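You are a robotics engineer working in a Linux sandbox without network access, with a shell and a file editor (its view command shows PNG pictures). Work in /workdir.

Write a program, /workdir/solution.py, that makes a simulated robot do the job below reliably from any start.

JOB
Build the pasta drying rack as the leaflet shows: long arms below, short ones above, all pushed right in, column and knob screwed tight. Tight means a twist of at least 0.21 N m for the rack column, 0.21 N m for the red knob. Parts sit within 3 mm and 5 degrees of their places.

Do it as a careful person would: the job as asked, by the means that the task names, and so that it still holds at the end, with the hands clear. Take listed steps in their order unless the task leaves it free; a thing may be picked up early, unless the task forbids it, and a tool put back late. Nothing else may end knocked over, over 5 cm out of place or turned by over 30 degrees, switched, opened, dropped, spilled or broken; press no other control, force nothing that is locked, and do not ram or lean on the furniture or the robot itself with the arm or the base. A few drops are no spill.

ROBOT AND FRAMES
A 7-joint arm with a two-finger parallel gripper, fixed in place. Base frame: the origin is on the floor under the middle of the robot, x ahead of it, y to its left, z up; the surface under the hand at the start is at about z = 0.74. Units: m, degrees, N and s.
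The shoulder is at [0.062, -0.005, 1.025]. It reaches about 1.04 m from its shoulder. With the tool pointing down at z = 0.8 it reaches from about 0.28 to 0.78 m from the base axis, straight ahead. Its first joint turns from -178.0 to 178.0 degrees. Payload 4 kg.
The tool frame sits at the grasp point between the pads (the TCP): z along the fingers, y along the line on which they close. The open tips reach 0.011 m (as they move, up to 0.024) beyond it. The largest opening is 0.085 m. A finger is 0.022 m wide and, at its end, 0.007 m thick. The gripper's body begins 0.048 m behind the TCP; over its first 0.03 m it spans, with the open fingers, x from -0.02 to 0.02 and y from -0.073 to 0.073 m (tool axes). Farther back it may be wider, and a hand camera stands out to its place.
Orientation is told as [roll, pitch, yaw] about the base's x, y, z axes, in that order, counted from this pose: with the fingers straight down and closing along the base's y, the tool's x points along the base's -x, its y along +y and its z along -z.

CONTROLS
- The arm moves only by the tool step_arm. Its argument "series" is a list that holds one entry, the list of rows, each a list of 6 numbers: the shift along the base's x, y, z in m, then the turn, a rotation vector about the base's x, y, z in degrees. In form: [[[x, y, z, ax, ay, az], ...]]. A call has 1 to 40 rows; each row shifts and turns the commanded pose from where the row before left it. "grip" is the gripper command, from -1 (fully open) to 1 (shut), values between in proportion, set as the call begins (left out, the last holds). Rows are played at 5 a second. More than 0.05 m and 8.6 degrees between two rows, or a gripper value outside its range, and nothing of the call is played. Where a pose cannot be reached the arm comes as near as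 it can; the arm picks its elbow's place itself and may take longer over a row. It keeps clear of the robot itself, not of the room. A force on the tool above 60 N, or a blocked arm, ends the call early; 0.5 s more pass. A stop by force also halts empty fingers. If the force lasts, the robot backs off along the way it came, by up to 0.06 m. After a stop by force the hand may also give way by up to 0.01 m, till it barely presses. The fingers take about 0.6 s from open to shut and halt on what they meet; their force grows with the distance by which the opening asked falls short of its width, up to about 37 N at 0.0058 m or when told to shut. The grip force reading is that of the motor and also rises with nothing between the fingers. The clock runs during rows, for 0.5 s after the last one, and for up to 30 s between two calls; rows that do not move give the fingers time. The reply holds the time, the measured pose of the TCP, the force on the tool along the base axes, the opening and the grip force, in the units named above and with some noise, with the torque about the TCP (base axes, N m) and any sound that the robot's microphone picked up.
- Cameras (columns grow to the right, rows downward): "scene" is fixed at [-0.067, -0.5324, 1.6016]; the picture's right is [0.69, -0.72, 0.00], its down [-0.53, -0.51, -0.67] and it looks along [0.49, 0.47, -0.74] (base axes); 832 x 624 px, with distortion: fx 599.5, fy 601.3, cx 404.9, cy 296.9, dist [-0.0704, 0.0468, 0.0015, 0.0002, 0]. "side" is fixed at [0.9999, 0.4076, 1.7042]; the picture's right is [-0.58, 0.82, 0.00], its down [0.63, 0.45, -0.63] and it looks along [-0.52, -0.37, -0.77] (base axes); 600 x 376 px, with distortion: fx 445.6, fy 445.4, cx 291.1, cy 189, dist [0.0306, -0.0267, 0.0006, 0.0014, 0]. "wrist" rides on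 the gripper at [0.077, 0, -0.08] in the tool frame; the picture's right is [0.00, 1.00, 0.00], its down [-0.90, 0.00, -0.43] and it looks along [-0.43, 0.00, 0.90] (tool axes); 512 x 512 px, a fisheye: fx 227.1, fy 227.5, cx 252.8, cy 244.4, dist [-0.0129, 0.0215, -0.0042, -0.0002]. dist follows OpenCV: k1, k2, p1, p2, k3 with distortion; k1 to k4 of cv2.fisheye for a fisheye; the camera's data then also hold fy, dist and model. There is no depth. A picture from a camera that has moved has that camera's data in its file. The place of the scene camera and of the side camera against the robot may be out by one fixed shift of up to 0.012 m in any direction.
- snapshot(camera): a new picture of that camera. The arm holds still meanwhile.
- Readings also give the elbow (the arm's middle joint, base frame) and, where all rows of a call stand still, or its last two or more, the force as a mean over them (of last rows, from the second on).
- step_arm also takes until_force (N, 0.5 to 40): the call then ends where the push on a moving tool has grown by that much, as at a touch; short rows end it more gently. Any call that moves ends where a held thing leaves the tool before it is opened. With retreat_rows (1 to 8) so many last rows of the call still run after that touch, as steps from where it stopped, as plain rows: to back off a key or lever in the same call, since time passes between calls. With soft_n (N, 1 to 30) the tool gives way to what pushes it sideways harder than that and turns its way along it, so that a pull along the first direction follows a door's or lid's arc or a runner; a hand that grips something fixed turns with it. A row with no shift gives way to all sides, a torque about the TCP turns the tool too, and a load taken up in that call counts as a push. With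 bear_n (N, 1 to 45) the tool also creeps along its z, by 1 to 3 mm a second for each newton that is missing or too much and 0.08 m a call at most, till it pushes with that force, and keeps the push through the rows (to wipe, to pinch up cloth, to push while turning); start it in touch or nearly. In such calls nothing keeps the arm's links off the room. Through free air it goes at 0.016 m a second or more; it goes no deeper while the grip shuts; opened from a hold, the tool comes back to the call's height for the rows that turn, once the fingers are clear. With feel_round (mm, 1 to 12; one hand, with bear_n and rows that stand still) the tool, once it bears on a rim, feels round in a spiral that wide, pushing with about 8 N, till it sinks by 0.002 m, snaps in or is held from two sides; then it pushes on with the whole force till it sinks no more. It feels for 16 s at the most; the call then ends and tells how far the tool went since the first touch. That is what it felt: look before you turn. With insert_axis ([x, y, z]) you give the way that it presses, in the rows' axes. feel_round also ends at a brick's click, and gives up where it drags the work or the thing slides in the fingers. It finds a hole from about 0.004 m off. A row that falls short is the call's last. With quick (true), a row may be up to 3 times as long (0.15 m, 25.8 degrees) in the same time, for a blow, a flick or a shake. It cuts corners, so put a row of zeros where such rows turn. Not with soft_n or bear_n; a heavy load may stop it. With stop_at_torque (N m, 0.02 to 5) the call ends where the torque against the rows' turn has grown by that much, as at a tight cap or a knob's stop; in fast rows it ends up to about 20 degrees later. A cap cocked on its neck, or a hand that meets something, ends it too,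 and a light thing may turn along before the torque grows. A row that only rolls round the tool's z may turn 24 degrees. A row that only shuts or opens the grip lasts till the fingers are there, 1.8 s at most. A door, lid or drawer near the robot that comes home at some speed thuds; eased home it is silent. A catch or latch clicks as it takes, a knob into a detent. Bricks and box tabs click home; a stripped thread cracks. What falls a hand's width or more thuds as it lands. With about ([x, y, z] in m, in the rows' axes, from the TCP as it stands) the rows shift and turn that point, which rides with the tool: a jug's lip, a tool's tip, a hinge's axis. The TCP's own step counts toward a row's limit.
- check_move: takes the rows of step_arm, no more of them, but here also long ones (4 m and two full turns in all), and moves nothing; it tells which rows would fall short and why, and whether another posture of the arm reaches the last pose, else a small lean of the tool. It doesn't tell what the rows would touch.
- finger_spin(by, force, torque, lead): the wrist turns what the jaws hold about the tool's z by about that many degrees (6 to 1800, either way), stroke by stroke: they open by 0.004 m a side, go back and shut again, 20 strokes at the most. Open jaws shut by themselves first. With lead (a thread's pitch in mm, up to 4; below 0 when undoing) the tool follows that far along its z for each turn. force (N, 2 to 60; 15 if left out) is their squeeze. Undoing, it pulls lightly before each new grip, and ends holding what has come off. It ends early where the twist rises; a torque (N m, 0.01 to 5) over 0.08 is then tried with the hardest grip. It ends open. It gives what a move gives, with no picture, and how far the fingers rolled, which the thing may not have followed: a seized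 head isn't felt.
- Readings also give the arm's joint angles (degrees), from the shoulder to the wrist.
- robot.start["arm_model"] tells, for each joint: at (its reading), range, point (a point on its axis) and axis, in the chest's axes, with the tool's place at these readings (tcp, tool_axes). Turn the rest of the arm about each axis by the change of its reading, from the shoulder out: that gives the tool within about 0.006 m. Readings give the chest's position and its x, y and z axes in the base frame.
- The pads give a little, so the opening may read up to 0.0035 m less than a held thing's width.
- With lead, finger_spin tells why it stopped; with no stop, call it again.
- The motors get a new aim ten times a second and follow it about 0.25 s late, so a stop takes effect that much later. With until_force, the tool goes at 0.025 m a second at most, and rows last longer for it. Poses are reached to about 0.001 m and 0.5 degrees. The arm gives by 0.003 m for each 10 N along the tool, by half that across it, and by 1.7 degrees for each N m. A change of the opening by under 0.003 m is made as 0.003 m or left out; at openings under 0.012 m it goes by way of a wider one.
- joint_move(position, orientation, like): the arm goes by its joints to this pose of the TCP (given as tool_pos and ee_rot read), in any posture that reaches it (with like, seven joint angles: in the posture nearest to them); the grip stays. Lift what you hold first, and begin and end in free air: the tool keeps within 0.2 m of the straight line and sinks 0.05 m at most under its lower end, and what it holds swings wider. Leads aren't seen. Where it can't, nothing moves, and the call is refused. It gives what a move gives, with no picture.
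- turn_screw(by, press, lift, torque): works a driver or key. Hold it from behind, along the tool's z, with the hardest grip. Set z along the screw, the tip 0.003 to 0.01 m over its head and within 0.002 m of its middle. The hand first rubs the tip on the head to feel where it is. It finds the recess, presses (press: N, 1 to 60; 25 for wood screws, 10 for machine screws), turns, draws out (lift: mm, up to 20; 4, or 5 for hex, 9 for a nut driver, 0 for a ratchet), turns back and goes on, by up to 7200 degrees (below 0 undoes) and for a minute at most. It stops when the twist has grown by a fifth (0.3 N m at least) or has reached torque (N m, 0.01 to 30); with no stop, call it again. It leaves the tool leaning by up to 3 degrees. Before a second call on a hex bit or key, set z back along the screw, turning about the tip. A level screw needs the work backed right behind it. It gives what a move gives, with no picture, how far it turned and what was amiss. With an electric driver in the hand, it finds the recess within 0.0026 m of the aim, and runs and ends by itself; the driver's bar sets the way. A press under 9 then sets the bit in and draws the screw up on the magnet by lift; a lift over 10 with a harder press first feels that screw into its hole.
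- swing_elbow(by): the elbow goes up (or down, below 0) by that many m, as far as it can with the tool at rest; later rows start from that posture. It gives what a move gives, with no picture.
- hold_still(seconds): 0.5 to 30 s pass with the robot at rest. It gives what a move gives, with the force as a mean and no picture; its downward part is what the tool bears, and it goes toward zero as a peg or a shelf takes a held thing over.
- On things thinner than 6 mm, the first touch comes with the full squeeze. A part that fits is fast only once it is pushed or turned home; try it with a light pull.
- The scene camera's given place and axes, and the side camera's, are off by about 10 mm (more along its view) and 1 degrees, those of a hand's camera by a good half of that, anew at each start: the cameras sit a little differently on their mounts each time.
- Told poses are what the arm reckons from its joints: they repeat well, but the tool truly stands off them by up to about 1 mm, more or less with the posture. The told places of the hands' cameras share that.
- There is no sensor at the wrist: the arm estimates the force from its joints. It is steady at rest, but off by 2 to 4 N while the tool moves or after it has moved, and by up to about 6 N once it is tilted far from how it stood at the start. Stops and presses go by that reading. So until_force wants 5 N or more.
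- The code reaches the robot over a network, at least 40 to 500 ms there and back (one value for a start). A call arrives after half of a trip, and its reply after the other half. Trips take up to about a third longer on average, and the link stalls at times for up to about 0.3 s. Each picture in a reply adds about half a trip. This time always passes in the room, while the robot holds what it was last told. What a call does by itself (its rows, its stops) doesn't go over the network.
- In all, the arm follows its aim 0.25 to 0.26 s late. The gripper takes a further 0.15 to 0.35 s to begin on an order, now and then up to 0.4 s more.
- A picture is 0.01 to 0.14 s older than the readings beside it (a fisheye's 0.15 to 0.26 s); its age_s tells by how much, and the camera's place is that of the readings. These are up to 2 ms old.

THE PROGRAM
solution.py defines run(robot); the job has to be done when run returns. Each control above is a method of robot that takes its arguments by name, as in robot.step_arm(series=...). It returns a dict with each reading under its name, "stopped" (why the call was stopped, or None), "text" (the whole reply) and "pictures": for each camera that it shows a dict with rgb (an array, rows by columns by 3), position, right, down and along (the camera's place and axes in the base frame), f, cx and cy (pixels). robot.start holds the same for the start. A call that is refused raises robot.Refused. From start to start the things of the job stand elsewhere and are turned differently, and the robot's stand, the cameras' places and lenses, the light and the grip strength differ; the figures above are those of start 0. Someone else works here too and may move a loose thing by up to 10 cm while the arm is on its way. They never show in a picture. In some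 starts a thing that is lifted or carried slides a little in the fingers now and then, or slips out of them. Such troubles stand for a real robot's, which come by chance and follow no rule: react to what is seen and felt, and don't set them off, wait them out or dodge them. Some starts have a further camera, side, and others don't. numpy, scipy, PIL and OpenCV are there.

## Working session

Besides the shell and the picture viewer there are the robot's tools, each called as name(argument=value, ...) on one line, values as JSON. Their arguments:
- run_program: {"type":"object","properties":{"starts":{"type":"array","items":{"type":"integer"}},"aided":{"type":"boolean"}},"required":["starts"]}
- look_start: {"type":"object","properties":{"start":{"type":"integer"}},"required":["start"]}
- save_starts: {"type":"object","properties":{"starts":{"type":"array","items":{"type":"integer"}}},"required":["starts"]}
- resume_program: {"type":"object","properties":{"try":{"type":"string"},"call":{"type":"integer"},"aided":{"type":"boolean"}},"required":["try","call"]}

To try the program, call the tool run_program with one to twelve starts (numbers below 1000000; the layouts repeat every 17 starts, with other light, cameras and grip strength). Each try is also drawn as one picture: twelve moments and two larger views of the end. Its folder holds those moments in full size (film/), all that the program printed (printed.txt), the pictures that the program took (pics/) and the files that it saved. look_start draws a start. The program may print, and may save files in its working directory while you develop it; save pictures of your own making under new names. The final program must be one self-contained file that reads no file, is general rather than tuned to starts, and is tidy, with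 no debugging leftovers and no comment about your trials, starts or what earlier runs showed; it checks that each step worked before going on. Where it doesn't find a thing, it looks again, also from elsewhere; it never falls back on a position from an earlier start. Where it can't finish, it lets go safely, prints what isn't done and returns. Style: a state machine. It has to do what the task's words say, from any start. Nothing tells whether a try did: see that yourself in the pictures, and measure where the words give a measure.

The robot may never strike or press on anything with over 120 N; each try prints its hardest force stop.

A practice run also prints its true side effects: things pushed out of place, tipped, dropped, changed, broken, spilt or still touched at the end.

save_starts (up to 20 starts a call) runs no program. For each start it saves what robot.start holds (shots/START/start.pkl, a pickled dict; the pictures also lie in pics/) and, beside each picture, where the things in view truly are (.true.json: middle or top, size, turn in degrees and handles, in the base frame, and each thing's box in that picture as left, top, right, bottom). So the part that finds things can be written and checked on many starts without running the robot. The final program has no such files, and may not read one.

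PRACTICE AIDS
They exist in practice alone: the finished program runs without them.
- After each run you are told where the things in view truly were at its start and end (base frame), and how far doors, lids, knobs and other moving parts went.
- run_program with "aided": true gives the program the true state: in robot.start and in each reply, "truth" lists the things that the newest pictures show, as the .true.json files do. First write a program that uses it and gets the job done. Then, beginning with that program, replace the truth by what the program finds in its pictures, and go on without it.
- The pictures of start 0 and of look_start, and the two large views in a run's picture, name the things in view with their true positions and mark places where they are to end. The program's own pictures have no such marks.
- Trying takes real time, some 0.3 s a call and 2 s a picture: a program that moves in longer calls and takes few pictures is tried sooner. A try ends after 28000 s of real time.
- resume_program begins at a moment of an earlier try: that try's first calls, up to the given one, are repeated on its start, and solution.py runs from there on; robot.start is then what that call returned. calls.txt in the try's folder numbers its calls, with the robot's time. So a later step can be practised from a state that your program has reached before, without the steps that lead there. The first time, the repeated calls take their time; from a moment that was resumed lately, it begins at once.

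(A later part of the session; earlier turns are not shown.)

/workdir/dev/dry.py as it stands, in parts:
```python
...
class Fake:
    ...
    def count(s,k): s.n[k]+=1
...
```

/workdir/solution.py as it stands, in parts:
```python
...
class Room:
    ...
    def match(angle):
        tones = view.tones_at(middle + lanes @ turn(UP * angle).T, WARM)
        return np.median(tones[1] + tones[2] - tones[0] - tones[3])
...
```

run_program(starts=[100,101,102,103,104,105,106,107,108,109,110,111], aided=false)

```text
start 100: the program ran to its end; ended at 1198 s after 433 calls; force stops 0; side effects: none; picture: runs/042_start100/film.png
truly, at the start (base frame, m): marble foot middle [0.391, 0.38, 0.768], turned 33.0 degrees; dark foot collar middle [0.422, 0.154, 0.749], turned 67.0 degrees; large hub middle [0.752, 0.083, 0.752], turned -35.0 degrees; long rack arm middle [0.165, 0.706, 0.758], turned -80.0 degrees; long rack arm middle [0.172, 0.669, 0.758], turned -80.0 degrees; long rack arm middle [0.179, 0.631, 0.758], turned -80.0 degrees; long rack arm middle [0.185, 0.594, 0.758], turned -80.0 degrees; long rack arm middle [0.192, 0.556, 0.758], turned -80.0 degrees; long rack arm middle [0.199, 0.519, 0.758], turned -80.0 degrees; spacer sleeve middle [0.562, 0.441, 0.758], turned 3.0 degrees; small hub middle [0.542, 0.127, 0.752], turned -54.0 degrees; short rack arm middle [0.584, 0.257, 0.758], turned -45.0 degrees; short rack arm middle [0.611, 0.231, 0.758], turned -45.0 degrees; short rack arm middle [0.638, 0.204, 0.758], turned -45.0 degrees; short rack arm middle [0.665, 0.177, 0.758], turned -45.0 degrees; rack column middle [0.805, -0.012, 0.754], turned -108.0 degrees
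truly, at the end (base frame, m): marble foot middle [0.391, 0.38, 0.768], turned 32.0 degrees; dark foot collar middle [0.391, 0.38, 0.776], turned 102.0 degrees; large hub middle [0.391, 0.38, 0.902], turned -47.0 degrees; long rack arm middle [0.326, 0.449, 0.9], turned -136.0 degrees; long rack arm middle [0.298, 0.361, 0.9], turned -79.0 degrees; long rack arm middle [0.362, 0.29, 0.9], turned -18.0 degrees; long rack arm middle [0.457, 0.312, 0.9], turned 45.0 degrees; long rack arm middle [0.484, 0.4, 0.899], turned 102.0 degrees; long rack arm middle [0.417, 0.471, 0.899], turned 164.0 degrees; spacer sleeve middle [0.391, 0.381, 0.932], turned -13.0 degrees; small hub middle [0.391, 0.381, 0.962], turned 16.0 degrees; short rack arm middle [0.455, 0.399, 0.96], turned 106.0 degrees; short rack arm middle [0.372, 0.444, 0.961], turned -164.0 degrees; short rack arm middle [0.328, 0.361, 0.96], turned -72.0 degrees; short rack arm middle [0.408, 0.317, 0.96], turned 14.0 degrees; rack column middle [0.391, 0.38, 0.885], turned -85.0 degrees
The rack is built.

start 101: the program ran to its end; ended at 1258 s after 435 calls; force stops 0; side effects: none; picture: runs/042_start101/film.png
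truly, at the start (base frame, m): marble foot middle [0.45, 0.367, 0.768], turned 40.0 degrees; dark foot collar middle [0.264, 0.306, 0.749], turned -130.0 degrees; large hub middle [0.405, 0.197, 0.752], turned 174.0 degrees; long rack arm middle [0.19, 0.673, 0.758], turned -54.0 degrees; long rack arm middle [0.213, 0.642, 0.758], turned -54.0 degrees; long rack arm middle [0.235, 0.612, 0.758], turned -54.0 degrees; long rack arm middle [0.257, 0.581, 0.758], turned -54.0 degrees; long rack arm middle [0.28, 0.55, 0.758], turned -54.0 degrees; long rack arm middle [0.302, 0.52, 0.758], turned -54.0 degrees; spacer sleeve middle [0.756, 0.311, 0.758], turned -160.0 degrees; small hub middle [0.591, 0.018, 0.752], turned -33.0 degrees; short rack arm middle [0.527, 0.221, 0.758], turned -43.0 degrees; short rack arm middle [0.555, 0.195, 0.758], turned -43.0 degrees; short rack arm middle [0.583, 0.169, 0.758], turned -43.0 degrees; short rack arm middle [0.611, 0.144, 0.758], turned -43.0 degrees; rack column middle [0.768, 0.122, 0.754], turned -45.0 degrees
truly, at the end (base frame, m): marble foot middle [0.45, 0.367, 0.768], turned 40.0 degrees; dark foot collar middle [0.45, 0.368, 0.776], turned -138.0 degrees; large hub middle [0.451, 0.367, 0.902], turned 129.0 degrees; long rack arm middle [0.357, 0.355, 0.899], turned -83.0 degrees; long rack arm middle [0.414, 0.28, 0.9], turned -23.0 degrees; long rack arm middle [0.508, 0.292, 0.9], turned 37.0 degrees; long rack arm middle [0.544, 0.382, 0.9], turned 98.0 degrees; long rack arm middle [0.486, 0.455, 0.899], turned 158.0 degrees; long rack arm middle [0.393, 0.443, 0.899], turned -142.0 degrees; spacer sleeve middle [0.451, 0.368, 0.932], turned -137.0 degrees; small hub middle [0.451, 0.367, 0.962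], turned 98.0 degrees; short rack arm middle [0.516, 0.378, 0.96], turned 98.0 degrees; short rack arm middle [0.441, 0.433, 0.96], turned -172.0 degrees; short rack arm middle [0.385, 0.359, 0.961], turned -83.0 degrees; short rack arm middle [0.46, 0.302, 0.96], turned 8.0 degrees; rack column middle [0.45, 0.367, 0.885], turned 124.0 degrees
The rack is built.

start 102: the program ran to its end; ended at 1273 s after 472 calls; force stops 0; side effects: none; picture: runs/042_start102/film.png
truly, at the start (base frame, m): marble foot middle [0.525, 0.046, 0.768], turned -83.0 degrees; dark foot collar middle [0.343, -0.043, 0.749], turned -147.0 degrees; large hub middle [0.314, -0.3, 0.752], turned 57.0 degrees; long rack arm middle [0.421, 0.435, 0.758], turned -88.0 degrees; long rack arm middle [0.423, 0.397, 0.758], turned -88.0 degrees; long rack arm middle [0.424, 0.359, 0.758], turned -88.0 degrees; long rack arm middle [0.426, 0.321, 0.758], turned -88.0 degrees; long rack arm middle [0.427, 0.283, 0.758], turned -88.0 degrees; long rack arm middle [0.429, 0.245, 0.758], turned -88.0 degrees; spacer sleeve middle [0.56, -0.481, 0.758], turned 68.0 degrees; small hub middle [0.478, -0.486, 0.752], turned 68.0 degrees; short rack arm middle [0.497, -0.22, 0.758], turned -117.0 degrees; short rack arm middle [0.48, -0.253, 0.758], turned -117.0 degrees; short rack arm middle [0.463, -0.287, 0.758], turned -117.0 degrees; short rack arm middle [0.445, -0.321, 0.758], turned -117.0 degrees; rack column middle [0.747, -0.383, 0.754], turned 150.0 degrees
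truly, at the end (base frame, m): marble foot middle [0.525, 0.045, 0.768], turned -83.0 degrees; dark foot collar middle [0.526, 0.045, 0.776], turned -152.0 degrees; large hub middle [0.525, 0.045, 0.902], turned 116.0 degrees; long rack arm middle [0.486, 0.131, 0.9], turned -156.0 degrees; long rack arm middle [0.577, 0.124, 0.9], turned 147.0 degrees; long rack arm middle [0.62, 0.039, 0.9], turned 87.0 degrees; long rack arm middle [0.567, -0.04, 0.901], turned 27.0 degrees; long rack arm middle [0.473, -0.034, 0.899], turned -32.0 degrees; long rack arm middle [0.431, 0.051, 0.901], turned -93.0 degrees; spacer sleeve middle [0.525, 0.046, 0.932], turned 88.0 degrees; small hub middle [0.525, 0.046, 0.962], turned -98.0 degrees; short rack arm middle [0.591, 0.037, 0.96], turned 82.0 degrees; short rack arm middle [0.535, 0.111, 0.96], turned 170.0 degrees; short rack arm middle [0.459, 0.054, 0.96], turned -97.0 degrees; short rack arm middle [0.518, -0.02, 0.96], turned -6.0 degrees; rack column middle [0.525, 0.045, 0.885], turned 109.0 degrees
Trouble: there is no clear way for the hand.
Trouble: the red knob is not where it was seen.
The rack is built.

start 103: the program ran to its end; ended at 1348 s after 477 calls; force stops 0; side effects: none; picture: runs/042_start103/film.png
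truly, at the start (base frame, m): marble foot middle [0.492, 0.412, 0.768], turned -80.0 degrees; dark foot collar middle [0.699, 0.102, 0.749], turned 42.0 degrees; large hub middle [0.533, 0.011, 0.752], turned -18.0 degrees; long rack arm middle [0.2, 0.678, 0.758], turned -79.0 degrees; long rack arm middle [0.208, 0.641, 0.758], turned -79.0 degrees; long rack arm middle [0.215, 0.604, 0.758], turned -79.0 degrees; long rack arm middle [0.223, 0.567, 0.758], turned -79.0 degrees; long rack arm middle [0.23, 0.529, 0.758], turned -79.0 degrees; long rack arm middle [0.238, 0.492, 0.758], turned -79.0 degrees; spacer sleeve middle [0.855, 0.289, 0.758], turned -39.0 degrees; small hub middle [0.645, 0.041, 0.752], turned -171.0 degrees; short rack arm middle [0.551, 0.216, 0.758], turned -16.0 degrees; short rack arm middle [0.588, 0.206, 0.758], turned -16.0 degrees; short rack arm middle [0.624, 0.195, 0.758], turned -16.0 degrees; short rack arm middle [0.661, 0.185, 0.758], turned -16.0 degrees; rack column middle [0.895, 0.144, 0.754], turned 87.0 degrees
truly, at the end (base frame, m): marble foot middle [0.492, 0.412, 0.768], turned -80.0 degrees; dark foot collar middle [0.491, 0.413, 0.776], turned 77.0 degrees; large hub middle [0.492, 0.413, 0.902], turned -126.0 degrees; long rack arm middle [0.398, 0.422, 0.9], turned -96.0 degrees; long rack arm middle [0.435, 0.337, 0.9], turned -37.0 degrees; long rack arm middle [0.529, 0.326, 0.9], turned 23.0 degrees; long rack arm middle [0.586, 0.403, 0.899], turned 84.0 degrees; long rack arm middle [0.549, 0.489, 0.899], turned 143.0 degrees; long rack arm middle [0.455, 0.5, 0.899], turned -157.0 degrees; spacer sleeve middle [0.492, 0.413, 0.932], turned -12.0 degrees; small hub middle [0.492, 0.413, 0.962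], turned -95.0 degrees; short rack arm middle [0.558, 0.408, 0.96], turned 85.0 degrees; short rack arm middle [0.497, 0.479, 0.961], turned 175.0 degrees; short rack arm middle [0.426, 0.417, 0.96], turned -93.0 degrees; short rack arm middle [0.485, 0.347, 0.96], turned -7.0 degrees; rack column middle [0.492, 0.412, 0.885], turned -50.0 degrees
The rack is built.

start 104: the program ran to its end; ended at 1307 s after 521 calls; force stops 0; side effects: none; picture: runs/042_start104/film.png
truly, at the start (base frame, m): marble foot middle [0.352, 0.279, 0.768], turned 44.0 degrees; dark foot collar middle [0.446, 0.428, 0.749], turned -55.0 degrees; large hub middle [0.534, 0.256, 0.752], turned 30.0 degrees; long rack arm middle [0.067, 0.606, 0.758], turned -40.0 degrees; long rack arm middle [0.097, 0.581, 0.758], turned -40.0 degrees; long rack arm middle [0.126, 0.557, 0.758], turned -40.0 degrees; long rack arm middle [0.155, 0.533, 0.758], turned -40.0 degrees; long rack arm middle [0.184, 0.508, 0.758], turned -40.0 degrees; long rack arm middle [0.213, 0.484, 0.758], turned -40.0 degrees; spacer sleeve middle [0.78, -0.035, 0.758], turned -63.0 degrees; small hub middle [0.607, -0.062, 0.752], turned 147.0 degrees; short rack arm middle [0.519, 0.116, 0.758], turned -33.0 degrees; short rack arm middle [0.551, 0.095, 0.758], turned -33.0 degrees; short rack arm middle [0.583, 0.074, 0.758], turned -33.0 degrees; short rack arm middle [0.614, 0.053, 0.758], turned -33.0 degrees; rack column middle [0.843, 0.142, 0.754], turned 80.0 degrees
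truly, at the end (base frame, m): marble foot middle [0.352, 0.279, 0.768], turned 44.0 degrees; dark foot collar middle [0.352, 0.279, 0.776], turned -55.0 degrees; large hub middle [0.352, 0.278, 0.902], turned -6.0 degrees; long rack arm middle [0.312, 0.364, 0.899], turned -154.0 degrees; long rack arm middle [0.258, 0.289, 0.899], turned -97.0 degrees; long rack arm middle [0.298, 0.201, 0.9], turned -34.0 degrees; long rack arm middle [0.392, 0.192, 0.9], turned 26.0 degrees; long rack arm middle [0.446, 0.269, 0.899], turned 85.0 degrees; long rack arm middle [0.408, 0.355, 0.899], turned 144.0 degrees; spacer sleeve middle [0.352, 0.279, 0.932], turned -53.0 degrees; small hub middle [0.352, 0.279, 0.962], turned -34.0 degrees; short rack arm middle [0.388, 0.335, 0.96], turned 147.0 degrees; short rack arm middle [0.297, 0.316, 0.96], turned -124.0 degrees; short rack arm middle [0.317, 0.223, 0.96], turned -32.0 degrees; short rack arm middle [0.407, 0.242, 0.961], turned 55.0 degrees; rack column middle [0.352, 0.279, 0.885], turned -19.0 degrees
Trouble: the small hub does not lie in the fingers as it should.
Trouble: the red knob is not where it was seen.
The rack is built.

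start 105: the program ran to its end; ended at 1202 s after 483 calls; force stops 0; side effects: none; picture: runs/042_start105/film.png
truly, at the start (base frame, m): marble foot middle [0.397, 0.038, 0.768], turned -58.0 degrees; dark foot collar middle [0.596, -0.253, 0.749], turned -145.0 degrees; large hub middle [0.472, -0.208, 0.752], turned -26.0 degrees; long rack arm middle [0.316, 0.438, 0.758], turned -90.0 degrees; long rack arm middle [0.316, 0.4, 0.758], turned -90.0 degrees; long rack arm middle [0.316, 0.362, 0.758], turned -90.0 degrees; long rack arm middle [0.316, 0.324, 0.758], turned -90.0 degrees; long rack arm middle [0.316, 0.286, 0.758], turned -90.0 degrees; long rack arm middle [0.316, 0.248, 0.758], turned -90.0 degrees; spacer sleeve middle [0.359, -0.171, 0.758], turned -140.0 degrees; small hub middle [0.297, -0.434, 0.752], turned 3.0 degrees; short rack arm middle [0.293, -0.247, 0.758], turned -71.0 degrees; short rack arm middle [0.305, -0.283, 0.758], turned -71.0 degrees; short rack arm middle [0.317, -0.319, 0.758], turned -71.0 degrees; short rack arm middle [0.33, -0.355, 0.758], turned -71.0 degrees; rack column middle [0.626, -0.453, 0.754], turned -46.0 degrees
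truly, at the end (base frame, m): marble foot middle [0.397, 0.038, 0.768], turned -58.0 degrees; dark foot collar middle [0.397, 0.038, 0.776], turned -99.0 degrees; large hub middle [0.397, 0.039, 0.902], turned 36.0 degrees; long rack arm middle [0.389, 0.133, 0.9], turned -176.0 degrees; long rack arm middle [0.473, 0.095, 0.9], turned 127.0 degrees; long rack arm middle [0.482, -0.002, 0.9], turned 64.0 degrees; long rack arm middle [0.407, -0.055, 0.901], turned 6.0 degrees; long rack arm middle [0.319, -0.016, 0.899], turned -54.0 degrees; long rack arm middle [0.31, 0.076, 0.899], turned -112.0 degrees; spacer sleeve middle [0.397, 0.039, 0.932], turned -128.0 degrees; small hub middle [0.397, 0.039, 0.962], turned -25.0 degrees; short rack arm middle [0.337, 0.069, 0.96], turned -118.0 degrees; short rack arm middle [0.426, 0.098, 0.96], turned 154.0 degrees; short rack arm middle [0.456, 0.01, 0.96], turned 64.0 degrees; short rack arm middle [0.368, -0.021, 0.96], turned -26.0 degrees; rack column middle [0.397, 0.038, 0.885], turned 2.0 degrees
Trouble: the column slipped out of the fingers.
Trouble: the long arm has slid in the fingers.
The rack is built.

start 106: the program ran to its end; ended at 1215 s after 460 calls; force stops 0; side effects: none; picture: runs/042_start106/film.png
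truly, at the start (base frame, m): marble foot middle [0.325, 0.34, 0.768], turned 35.0 degrees; dark foot collar middle [0.523, 0.303, 0.749], turned 49.0 degrees; large hub middle [0.717, -0.021, 0.752], turned -29.0 degrees; long rack arm middle [0.065, 0.612, 0.758], turned -44.0 degrees; long rack arm middle [0.093, 0.586, 0.758], turned -44.0 degrees; long rack arm middle [0.12, 0.56, 0.758], turned -44.0 degrees; long rack arm middle [0.148, 0.533, 0.758], turned -44.0 degrees; long rack arm middle [0.175, 0.507, 0.758], turned -44.0 degrees; long rack arm middle [0.202, 0.481, 0.758], turned -44.0 degrees; spacer sleeve middle [0.703, 0.093, 0.758], turned -31.0 degrees; small hub middle [0.471, 0.226, 0.752], turned 1.0 degrees; short rack arm middle [0.577, 0.102, 0.758], turned -68.0 degrees; short rack arm middle [0.591, 0.067, 0.758], turned -68.0 degrees; short rack arm middle [0.606, 0.032, 0.758], turned -68.0 degrees; short rack arm middle [0.62, -0.003, 0.758], turned -68.0 degrees; rack column middle [0.778, 0.133, 0.754], turned -62.0 degrees
truly, at the end (base frame, m): marble foot middle [0.325, 0.341, 0.768], turned 34.0 degrees; dark foot collar middle [0.324, 0.341, 0.776], turned 68.0 degrees; large hub middle [0.325, 0.341, 0.902], turned -13.0 degrees; long rack arm middle [0.233, 0.363, 0.9], turned -104.0 degrees; long rack arm middle [0.259, 0.273, 0.9], turned -44.0 degrees; long rack arm middle [0.35, 0.25, 0.9], turned 15.0 degrees; long rack arm middle [0.418, 0.321, 0.9], turned 79.0 degrees; long rack arm middle [0.388, 0.411, 0.899], turned 139.0 degrees; long rack arm middle [0.296, 0.431, 0.899], turned -161.0 degrees; spacer sleeve middle [0.325, 0.341, 0.932], turned 25.0 degrees; small hub middle [0.324, 0.341, 0.962], turned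 46.0 degrees; short rack arm middle [0.369, 0.389, 0.96], turned 136.0 degrees; short rack arm middle [0.276, 0.386, 0.961], turned -133.0 degrees; short rack arm middle [0.279, 0.293, 0.961], turned -43.0 degrees; short rack arm middle [0.372, 0.295, 0.96], turned 45.0 degrees; rack column middle [0.325, 0.341, 0.885], turned 124.0 degrees
Trouble: the long arm has slid in the fingers.
The rack is built.

start 107: the program ran to its end; ended at 1221 s after 435 calls; force stops 0; side effects: none; picture: runs/042_start107/film.png
truly, at the start (base frame, m): marble foot middle [0.512, 0.169, 0.768], turned -3.0 degrees; dark foot collar middle [0.376, 0.023, 0.749], turned 116.0 degrees; large hub middle [0.337, -0.378, 0.752], turned 115.0 degrees; long rack arm middle [0.466, 0.545, 0.758], turned -93.0 degrees; long rack arm middle [0.465, 0.507, 0.758], turned -93.0 degrees; long rack arm middle [0.463, 0.469, 0.758], turned -93.0 degrees; long rack arm middle [0.461, 0.431, 0.758], turned -93.0 degrees; long rack arm middle [0.459, 0.393, 0.758], turned -93.0 degrees; long rack arm middle [0.458, 0.355, 0.758], turned -93.0 degrees; spacer sleeve middle [0.625, -0.209, 0.758], turned -63.0 degrees; small hub middle [0.426, -0.307, 0.752], turned -72.0 degrees; short rack arm middle [0.528, -0.117, 0.758], turned -90.0 degrees; short rack arm middle [0.528, -0.155, 0.758], turned -90.0 degrees; short rack arm middle [0.528, -0.193, 0.758], turned -90.0 degrees; short rack arm middle [0.528, -0.231, 0.758], turned -90.0 degrees; rack column middle [0.578, -0.379, 0.754], turned 12.0 degrees
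truly, at the end (base frame, m): marble foot middle [0.512, 0.171, 0.768], turned -5.0 degrees; dark foot collar middle [0.512, 0.172, 0.776], turned 154.0 degrees; large hub middle [0.512, 0.171, 0.902], turned -174.0 degrees; long rack arm middle [0.459, 0.249, 0.9], turned -146.0 degrees; long rack arm middle [0.418, 0.162, 0.9], turned -85.0 degrees; long rack arm middle [0.472, 0.085, 0.9], turned -25.0 degrees; long rack arm middle [0.566, 0.093, 0.9], turned 35.0 degrees; long rack arm middle [0.607, 0.179, 0.899], turned 95.0 degrees; long rack arm middle [0.553, 0.256, 0.899], turned 154.0 degrees; spacer sleeve middle [0.512, 0.171, 0.932], turned -19.0 degrees; small hub middle [0.512, 0.171, 0.962], turned 6.0 degrees; short rack arm middle [0.578, 0.177, 0.96], turned 94.0 degrees; short rack arm middle [0.505, 0.237, 0.961], turned -174.0 degrees; short rack arm middle [0.446, 0.164, 0.961], turned -84.0 degrees; short rack arm middle [0.518, 0.106, 0.961], turned 5.0 degrees; rack column middle [0.512, 0.171, 0.885], turned -93.0 degrees
The rack is built.

start 108: the program ran to its end; ended at 1163 s after 446 calls; force stops 0; side effects: none; picture: runs/042_start108/film.png
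truly, at the start (base frame, m): marble foot middle [0.358, 0.404, 0.768], turned -30.0 degrees; dark foot collar middle [0.701, 0.305, 0.749], turned -116.0 degrees; large hub middle [0.251, 0.274, 0.752], turned 94.0 degrees; long rack arm middle [0.17, 0.744, 0.758], turned -82.0 degrees; long rack arm middle [0.175, 0.706, 0.758], turned -82.0 degrees; long rack arm middle [0.18, 0.668, 0.758], turned -82.0 degrees; long rack arm middle [0.186, 0.631, 0.758], turned -82.0 degrees; long rack arm middle [0.191, 0.593, 0.758], turned -82.0 degrees; long rack arm middle [0.196, 0.555, 0.758], turned -82.0 degrees; spacer sleeve middle [0.569, 0.222, 0.758], turned -137.0 degrees; small hub middle [0.813, 0.272, 0.752], turned -139.0 degrees; short rack arm middle [0.429, 0.197, 0.758], turned -77.0 degrees; short rack arm middle [0.437, 0.16, 0.758], turned -77.0 degrees; short rack arm middle [0.446, 0.123, 0.758], turned -77.0 degrees; short rack arm middle [0.454, 0.086, 0.758], turned -77.0 degrees; rack column middle [0.659, 0.082, 0.754], turned -73.0 degrees
truly, at the end (base frame, m): marble foot middle [0.438, 0.368, 0.768], turned -33.0 degrees; dark foot collar middle [0.438, 0.368, 0.776], turned -102.0 degrees; large hub middle [0.439, 0.368, 0.902], turned -5.0 degrees; long rack arm middle [0.345, 0.377, 0.901], turned -96.0 degrees; long rack arm middle [0.382, 0.292, 0.9], turned -37.0 degrees; long rack arm middle [0.477, 0.281, 0.9], turned 24.0 degrees; long rack arm middle [0.533, 0.359, 0.9], turned 85.0 degrees; long rack arm middle [0.492, 0.446, 0.899], turned 146.0 degrees; long rack arm middle [0.4, 0.454, 0.899], turned -156.0 degrees; spacer sleeve middle [0.439, 0.368, 0.932], turned -163.0 degrees; small hub middle [0.438, 0.368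, 0.962], turned -6.0 degrees; short rack arm middle [0.505, 0.363, 0.96], turned 86.0 degrees; short rack arm middle [0.443, 0.434, 0.96], turned 175.0 degrees; short rack arm middle [0.373, 0.375, 0.96], turned -97.0 degrees; short rack arm middle [0.432, 0.302, 0.96], turned -7.0 degrees; rack column middle [0.438, 0.368, 0.885], turned 137.0 degrees
The rack is built.

start 109: the program ran to its end; ended at 1180 s after 447 calls; force stops 0; side effects: none; picture: runs/042_start109/film.png
truly, at the start (base frame, m): marble foot middle [0.487, 0.221, 0.768], turned -57.0 degrees; dark foot collar middle [0.55, -0.341, 0.749], turned 8.0 degrees; large hub middle [0.382, -0.068, 0.752], turned -141.0 degrees; long rack arm middle [0.45, 0.621, 0.758], turned -89.0 degrees; long rack arm middle [0.45, 0.583, 0.758], turned -89.0 degrees; long rack arm middle [0.451, 0.545, 0.758], turned -89.0 degrees; long rack arm middle [0.452, 0.507, 0.758], turned -89.0 degrees; long rack arm middle [0.452, 0.469, 0.758], turned -89.0 degrees; long rack arm middle [0.453, 0.431, 0.758], turned -89.0 degrees; spacer sleeve middle [0.659, -0.354, 0.758], turned -27.0 degrees; small hub middle [0.442, 0.046, 0.752], turned -43.0 degrees; short rack arm middle [0.498, -0.126, 0.758], turned -84.0 degrees; short rack arm middle [0.502, -0.164, 0.758], turned -84.0 degrees; short rack arm middle [0.506, -0.202, 0.758], turned -84.0 degrees; short rack arm middle [0.51, -0.24, 0.758], turned -84.0 degrees; rack column middle [0.623, -0.16, 0.754], turned -79.0 degrees
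truly, at the end (base frame, m): marble foot middle [0.487, 0.221, 0.768], turned -57.0 degrees; dark foot collar middle [0.487, 0.221, 0.776], turned 72.0 degrees; large hub middle [0.488, 0.221, 0.902], turned 162.0 degrees; long rack arm middle [0.468, 0.313, 0.9], turned -168.0 degrees; long rack arm middle [0.398, 0.25, 0.9], turned -108.0 degrees; long rack arm middle [0.417, 0.158, 0.9], turned -49.0 degrees; long rack arm middle [0.507, 0.128, 0.899], turned 12.0 degrees; long rack arm middle [0.578, 0.191, 0.899], turned 71.0 degrees; long rack arm middle [0.559, 0.283, 0.899], turned 131.0 degrees; spacer sleeve middle [0.488, 0.221, 0.932], turned 21.0 degrees; small hub middle [0.488, 0.221, 0.962], turned 73.0 degrees; short rack arm middle [0.552, 0.202, 0.96], turned 74.0 degrees; short rack arm middle [0.506, 0.284, 0.961], turned 164.0 degrees; short rack arm middle [0.424, 0.24, 0.961], turned -108.0 degrees; short rack arm middle [0.468, 0.158, 0.96], turned -19.0 degrees; rack column middle [0.487, 0.221, 0.885], turned 114.0 degrees
Trouble: the spacer sleeve is not where it was seen.
The rack is built.

start 110: the program ran to its end; ended at 1172 s after 455 calls; force stops 0; side effects: none; picture: runs/042_start110/film.png
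truly, at the start (base frame, m): marble foot middle [0.27, 0.399, 0.768], turned -34.0 degrees; dark foot collar middle [0.327, 0.189, 0.749], turned 3.0 degrees; large hub middle [0.426, 0.247, 0.752], turned -135.0 degrees; long rack arm middle [0.108, 0.728, 0.758], turned -81.0 degrees; long rack arm middle [0.115, 0.69, 0.758], turned -81.0 degrees; long rack arm middle [0.121, 0.653, 0.758], turned -81.0 degrees; long rack arm middle [0.127, 0.615, 0.758], turned -81.0 degrees; long rack arm middle [0.133, 0.578, 0.758], turned -81.0 degrees; long rack arm middle [0.139, 0.54, 0.758], turned -81.0 degrees; spacer sleeve middle [0.735, 0.186, 0.758], turned -23.0 degrees; small hub middle [0.656, -0.053, 0.752], turned 60.0 degrees; short rack arm middle [0.547, 0.17, 0.758], turned -69.0 degrees; short rack arm middle [0.561, 0.134, 0.758], turned -69.0 degrees; short rack arm middle [0.574, 0.099, 0.758], turned -69.0 degrees; short rack arm middle [0.588, 0.063, 0.758], turned -69.0 degrees; rack column middle [0.785, 0.08, 0.754], turned -165.0 degrees
truly, at the end (base frame, m): marble foot middle [0.27, 0.399, 0.768], turned -34.0 degrees; dark foot collar middle [0.27, 0.4, 0.776], turned 63.0 degrees; large hub middle [0.27, 0.399, 0.902], turned 156.0 degrees; long rack arm middle [0.183, 0.436, 0.901], turned -113.0 degrees; long rack arm middle [0.193, 0.344, 0.9], turned -55.0 degrees; long rack arm middle [0.278, 0.305, 0.9], turned 5.0 degrees; long rack arm middle [0.356, 0.359, 0.899], turned 65.0 degrees; long rack arm middle [0.348, 0.453, 0.899], turned 125.0 degrees; long rack arm middle [0.262, 0.493, 0.899], turned -175.0 degrees; spacer sleeve middle [0.27, 0.399, 0.932], turned 18.0 degrees; small hub middle [0.27, 0.399, 0.962], turned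 -142.0 degrees; short rack arm middle [0.322, 0.44, 0.96], turned 129.0 degrees; short rack arm middle [0.229, 0.452, 0.96], turned -142.0 degrees; short rack arm middle [0.217, 0.358, 0.96], turned -53.0 degrees; short rack arm middle [0.309, 0.345, 0.96], turned 35.0 degrees; rack column middle [0.27, 0.399, 0.885], turned 153.0 degrees
Trouble: the collar is not where it was seen.
Trouble: the spacer sleeve is not where it was seen.
The rack is built.

start 111: the program ran to its end; ended at 1245 s after 446 calls; force stops 0; side effects: none; picture: runs/042_start111/film.png
truly, at the start (base frame, m): marble foot middle [0.45, 0.392, 0.768], turned 10.0 degrees; dark foot collar middle [0.469, 0.064, 0.749], turned 179.0 degrees; large hub middle [0.268, 0.23, 0.752], turned 143.0 degrees; long rack arm middle [0.041, 0.527, 0.758], turned -10.0 degrees; long rack arm middle [0.079, 0.52, 0.758], turned -10.0 degrees; long rack arm middle [0.116, 0.514, 0.758], turned -10.0 degrees; long rack arm middle [0.153, 0.507, 0.758], turned -10.0 degrees; long rack arm middle [0.191, 0.5, 0.758], turned -10.0 degrees; long rack arm middle [0.228, 0.493, 0.758], turned -10.0 degrees; spacer sleeve middle [0.767, 0.067, 0.758], turned -92.0 degrees; small hub middle [0.549, -0.043, 0.752], turned -95.0 degrees; short rack arm middle [0.524, 0.185, 0.758], turned -37.0 degrees; short rack arm middle [0.555, 0.162, 0.758], turned -37.0 degrees; short rack arm middle [0.585, 0.139, 0.758], turned -37.0 degrees; short rack arm middle [0.616, 0.116, 0.758], turned -37.0 degrees; rack column middle [0.808, 0.213, 0.754], turned -173.0 degrees
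truly, at the end (base frame, m): marble foot middle [0.45, 0.392, 0.768], turned 10.0 degrees; dark foot collar middle [0.449, 0.393, 0.776], turned -121.0 degrees; large hub middle [0.45, 0.392, 0.902], turned 55.0 degrees; long rack arm middle [0.356, 0.401, 0.9], turned -94.0 degrees; long rack arm middle [0.393, 0.316, 0.899], turned -36.0 degrees; long rack arm middle [0.487, 0.305, 0.899], turned 24.0 degrees; long rack arm middle [0.544, 0.382, 0.9], turned 84.0 degrees; long rack arm middle [0.505, 0.469, 0.899], turned 145.0 degrees; long rack arm middle [0.409, 0.477, 0.899], turned -154.0 degrees; spacer sleeve middle [0.45, 0.392, 0.932], turned -63.0 degrees; small hub middle [0.449, 0.393, 0.962], turned 82.0 degrees; short rack arm middle [0.516, 0.385, 0.96], turned 83.0 degrees; short rack arm middle [0.459, 0.459, 0.961], turned 171.0 degrees; short rack arm middle [0.384, 0.404, 0.96], turned -100.0 degrees; short rack arm middle [0.439, 0.327, 0.96], turned -9.0 degrees; rack column middle [0.45, 0.392, 0.885], turned -88.0 degrees
Trouble: the collar is not where it was seen.
The rack is built.
```

```bash
cd /workdir; cp solution.py /tmp/solution_042.py; cp -r src /tmp/src_042; ls runs/042_start100 runs/042_start100/film; tail -22 runs/042_start100/calls.txt | cut -c1-250; cat > /tmp/end.py <<'E'
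import numpy as np
D={
100:((391,380),[(326,449),(298,361),(362,290),(457,312),(484,400),(417,471)],(391,381),[(455,399),(372,444),(328,361),(408,317)]),
101:((451,367),[(357,355),(414,280),(508,292),(544,382),(486,455),(393,443)],(451,367),[(516,378),(441,433),(385,359),(460,302)]),
102:((525,45),[(486,131),(577,124),(620,39),(567,-40),(473,-34),(431,51)],(525,46),[(591,37),(535,111),(459,54),(518,-20)]),
103:((492,413),[(398,422),(435,337),(529,326),(586,403),(549,489),(455,500)],(492,413),[(558,408),(497,479),(426,417),(485,347)]),
104:((352,278),[(312,364),(258,289),(298,201),(392,192),(446,269),(408,355)],(352,279),[(388,335),(297,316),(317,223),(407,242)]),
105:((397,39),[(389,133),(473,95),(482,-2),(407,-55),(319,-16),(310,76)],(397,39),[(337,69),(426,98),(456,10),(368,-21)]),
106:((325,341),[(233,363),(259,273),(350,250),(418,321),(388,411),(296,431)],(324,341),[(369,389),(276,386),(279,293),(372,295)]),
107:((512,171),[(459,249),(418,162),(472,85),(566,93),(607,179),(553,256)],(512,171),[(578,177),(505,237),(446,164),(518,106)]),
108:((439,368),[(345,377),(382,292),(477,281),(533,359),(492,446),(400,454)],(438,368),[(505,363),(443,434),(373,375),(432,302)]),
109:((488,221),[(468,313),(398,250),(417,158),(507,128),(578,191),(559,283)],(488,221),[(552,202),(506,284),(424,240),(468,158)]),
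110:((270,399),[(183,436),(193,344),(278,305),(356,359),(348,453),(262,493)],(270,399),[(322,440),(229,452),(217,358),(309,345)]),
111:((450,392),[(356,401),(393,316),(487,305),(544,382),(505,469),(409,477)],(449,393),[(516,385),(459,459),(384,404),(439,327)])}
for s,(a,L,b,S) in D.items():
    L=np.array(L)-a; S=np.array(S)-b
    az=lambda v,n: np.degrees(np.angle(np.exp(1j*n*np.arctan2(v[:,1],v[:,0])).mean())/n)
    print(s,'long out max %.1f'%(np.hypot(*L.T).max()-94.5),'short out max %.1f'%(np.hypot(*S.T).max()-66),'short vs long %.1f deg'%((az(S,4)-az(L,6)+15)%30-15))
E
python3 /tmp/end.py
```

```text
runs/042_start100:
calls.txt
film
film.png
pics
printed.txt
solution.py

runs/042_start100/film:
00_0s.png
01_41s.png
02_88s.png
03_119s.png
04_162s.png
05_266s.png
06_391s.png
07_490s.png
08_606s.png
09_797s.png
10_984s.png
11_1198s.png
412 959.5 s step_arm
413 961.0 s step_arm
414 978.3 s step_arm
415 980.1 s step_arm
416 982.0 s step_arm
417 982.3 s snapshot
418 983.9 s step_arm
419 987.3 s step_arm
420 988.6 s step_arm
421 989.9 s step_arm
422 991.6 s step_arm
423 993.0 s step_arm
424 994.3 s step_arm
425 1063.9 s finger_spin
426 1127.9 s finger_spin
427 1186.2 s finger_spin
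428 1187.6 s step_arm
429 1189.3 s step_arm
430 1194.5 s step_arm
431 1194.7 s snapshot
432 1197.9 s step_arm
433 1198.1 s snapshot
100 long out max 0.6 short out max 0.5 short vs long 3.4 deg
101 long out max 1.1 short out max 0.8 short vs long 0.5 deg
102 long out max 0.7 short out max 0.6 short vs long -3.5 deg
103 long out max 0.5 short out max 0.4 short vs long 2.0 deg
104 long out max 0.7 short out max 0.6 short vs long 2.4 deg
105 long out max 0.9 short out max 1.1 short vs long -1.8 deg
106 long out max 0.6 short out max 0.5 short vs long -0.2 deg
107 long out max 0.8 short out max 0.4 short vs long 0.9 deg
108 long out max 0.5 short out max 1.2 short vs long 0.7 deg
109 long out max 0.4 short out max 0.8 short vs long 1.6 deg
110 long out max 0.4 short out max 1.0 short vs long 2.1 deg
111 long out max 0.5 short out max 1.5 short vs long -2.6 deg
```

View /workdir/runs/042_start108/film.png

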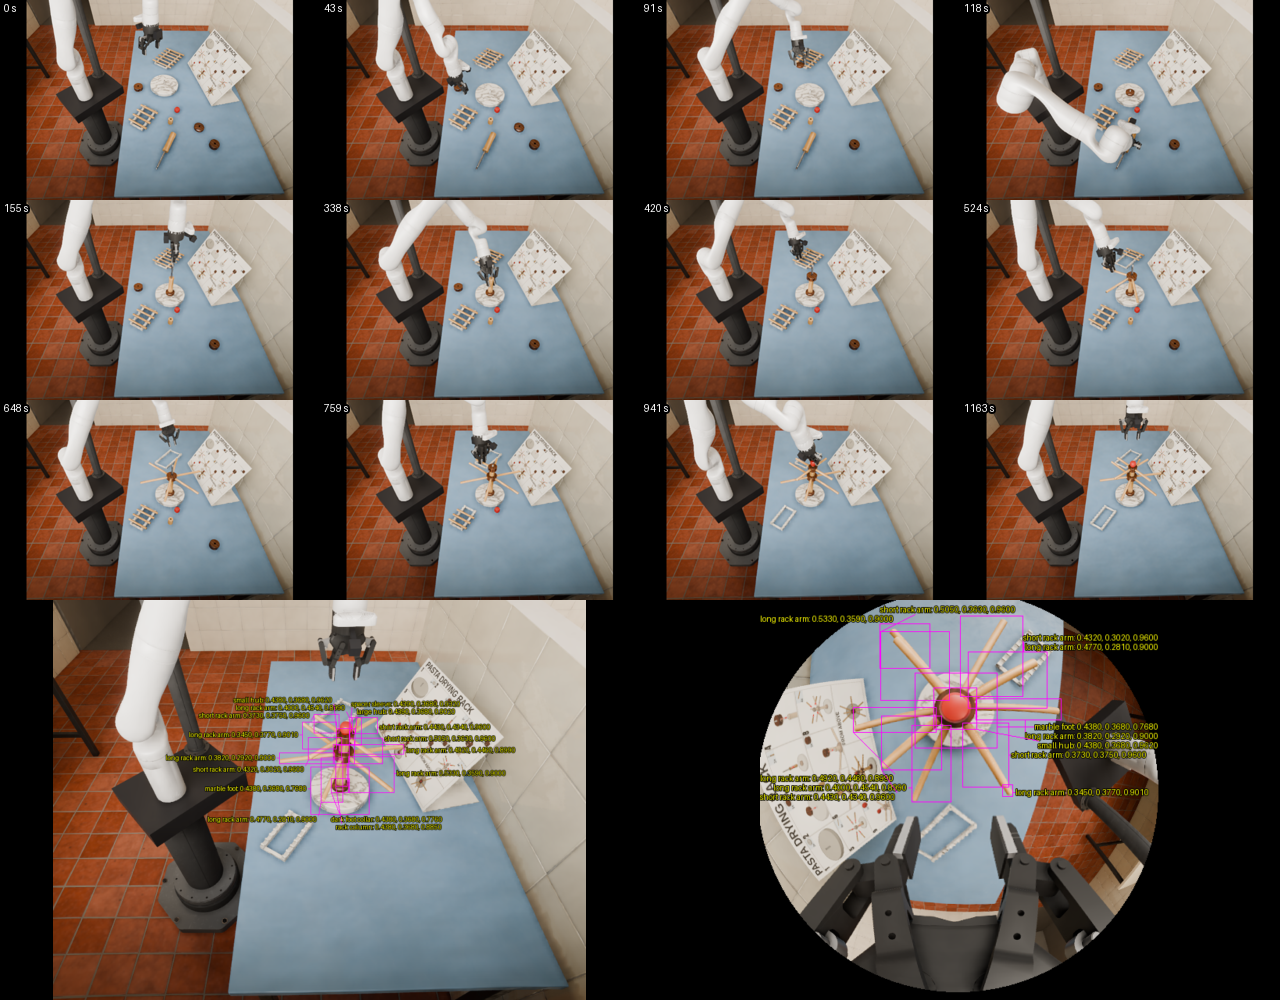

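```bash
cd /workdir; cat > /tmp/e.py <<'E'
import cv2,glob,numpy as np,re
ims=[]
for s in range(100,112):
    d='runs/042_start%d'%s
    pics=sorted(glob.glob(d+'/pics/*wrist.png'))
    a,b=[cv2.imread(p) for p in pics[-2:]]
    im=np.hstack([cv2.resize(a[20:260,136:376],(300,300),interpolation=cv2.INTER_CUBIC),cv2.resize(b[:320,96:416],(300,300),interpolation=cv2.INTER_CUBIC)])
    cv2.putText(im,str(s),(5,22),0,0.7,(255,255,255),2); ims.append(im)
    k=''.join({'step_arm':'s','snapshot':'P','finger_spin':'F'}.get(l.split()[-1],'o') for l in open(d+'/calls.txt') if l.strip())
    i=k.index('F'); j=k.index('P',i); print(s,'column spins',k[i:j].count('F'),'calls in tightening',len(re.match(r'P+([so]*)',k[j:]).group(1)),k[j:j+75],'| knob spins',k[-40:].count('F'))
cv2.imwrite('/tmp/a.png',np.vstack([np.hstack(ims[i:i+3]) for i in range(0,12,3)]))
E
python3 /tmp/e.py; for d in runs/03[4-8]_*; do grep " twist " $d/notes.txt | grep -v spin | awk '{s+=$NF;n++} END{if(n) printf "%.2f(%d) ",s/n,n}'; done; echo; cmp solution.py runs/042_start100/solution.py && echo same
```

```text
100 column spins 2 calls in tightening 28 PsssssssssssssssssssssssssssoPsssssoPssssssPssPsssssoPsPsssssssssPssPssssso | knob spins 3
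101 column spins 3 calls in tightening 28 PsssssssssssssssssssssssssssoPsssssPssssssssPssPsssssoPsPssssssssPssPsssssP | knob spins 3
102 column spins 3 calls in tightening 39 PsssssssssssssssssssssssssssssssssssssssPsssssoPssssssssPssoPssssssoPsPssss | knob spins 3
103 column spins 3 calls in tightening 28 PsssssssssssssssssssssssssssoPsssssPsssssPssoPsssssoPsPsssssssssssoPssPssss | knob spins 3
104 column spins 3 calls in tightening 27 PsssssssssssssssssssssssssssPsssssPsssssssPssPssssssoPsPsssssssssssPssPssss | knob spins 3
105 column spins 3 calls in tightening 39 PsssssssssssssssssssssssssssssssssssssssPsssssPsssssPssPsssssPsPssssssssPss | knob spins 3
106 column spins 2 calls in tightening 28 PsssssssssssssssssssssssssssoPssssssPsssssPssPsssssPsPsssssssssssPssPsssssP | knob spins 3
107 column spins 3 calls in tightening 29 PssssssssssssssssssssssssssssoPsssssPssssssPssoPsssssPsPssssssssssPssPsssss | knob spins 3
108 column spins 3 calls in tightening 40 PsssssssssssssssssssssssssssssssssssssssoPsssssPsssssPssoPsssssoPsPssssssss | knob spins 3
109 column spins 2 calls in tightening 27 PsssssssssssssssssssssssssssPsssssPssssssssPssPsssssoPsPsssssssssPssPssssso | knob spins 3
110 column spins 3 calls in tightening 28 PsssssssssssssssssssssssssssoPsssssPsssssssssPssPssssssoPsPssssssssPssPssss | knob spins 3
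111 column spins 3 calls in tightening 28 PsssssssssssssssssssssssssssoPsssssPssssssssPssPssssssoPsPssssssssPssPsssss | knob spins 3
0.46(2) 0.36(2) 0.28(2) 0.33(2) 0.29(2) 0.27(2) 0.24(2) 0.58(2) 0.24(2) 0.46(2) 0.22(2) 0.29(2) 0.45(2) 0.29(2) 0.35(2) 0.32(2) 0.27(2) 0.19(5) 0.35(2) 0.45(2) 0.32(2) 0.23(2) 0.24(2) 0.24(2) 0.47(2) 0.38(2) 0.39(2) 0.46(2) 0.24(2) 0.15(5) 0.26(2) 0.27(2) 0.47(2) 0.32(2) 0.35(2) 0.36(2) 0.37(2) 0.25(3) 0.34(2) 
same
```

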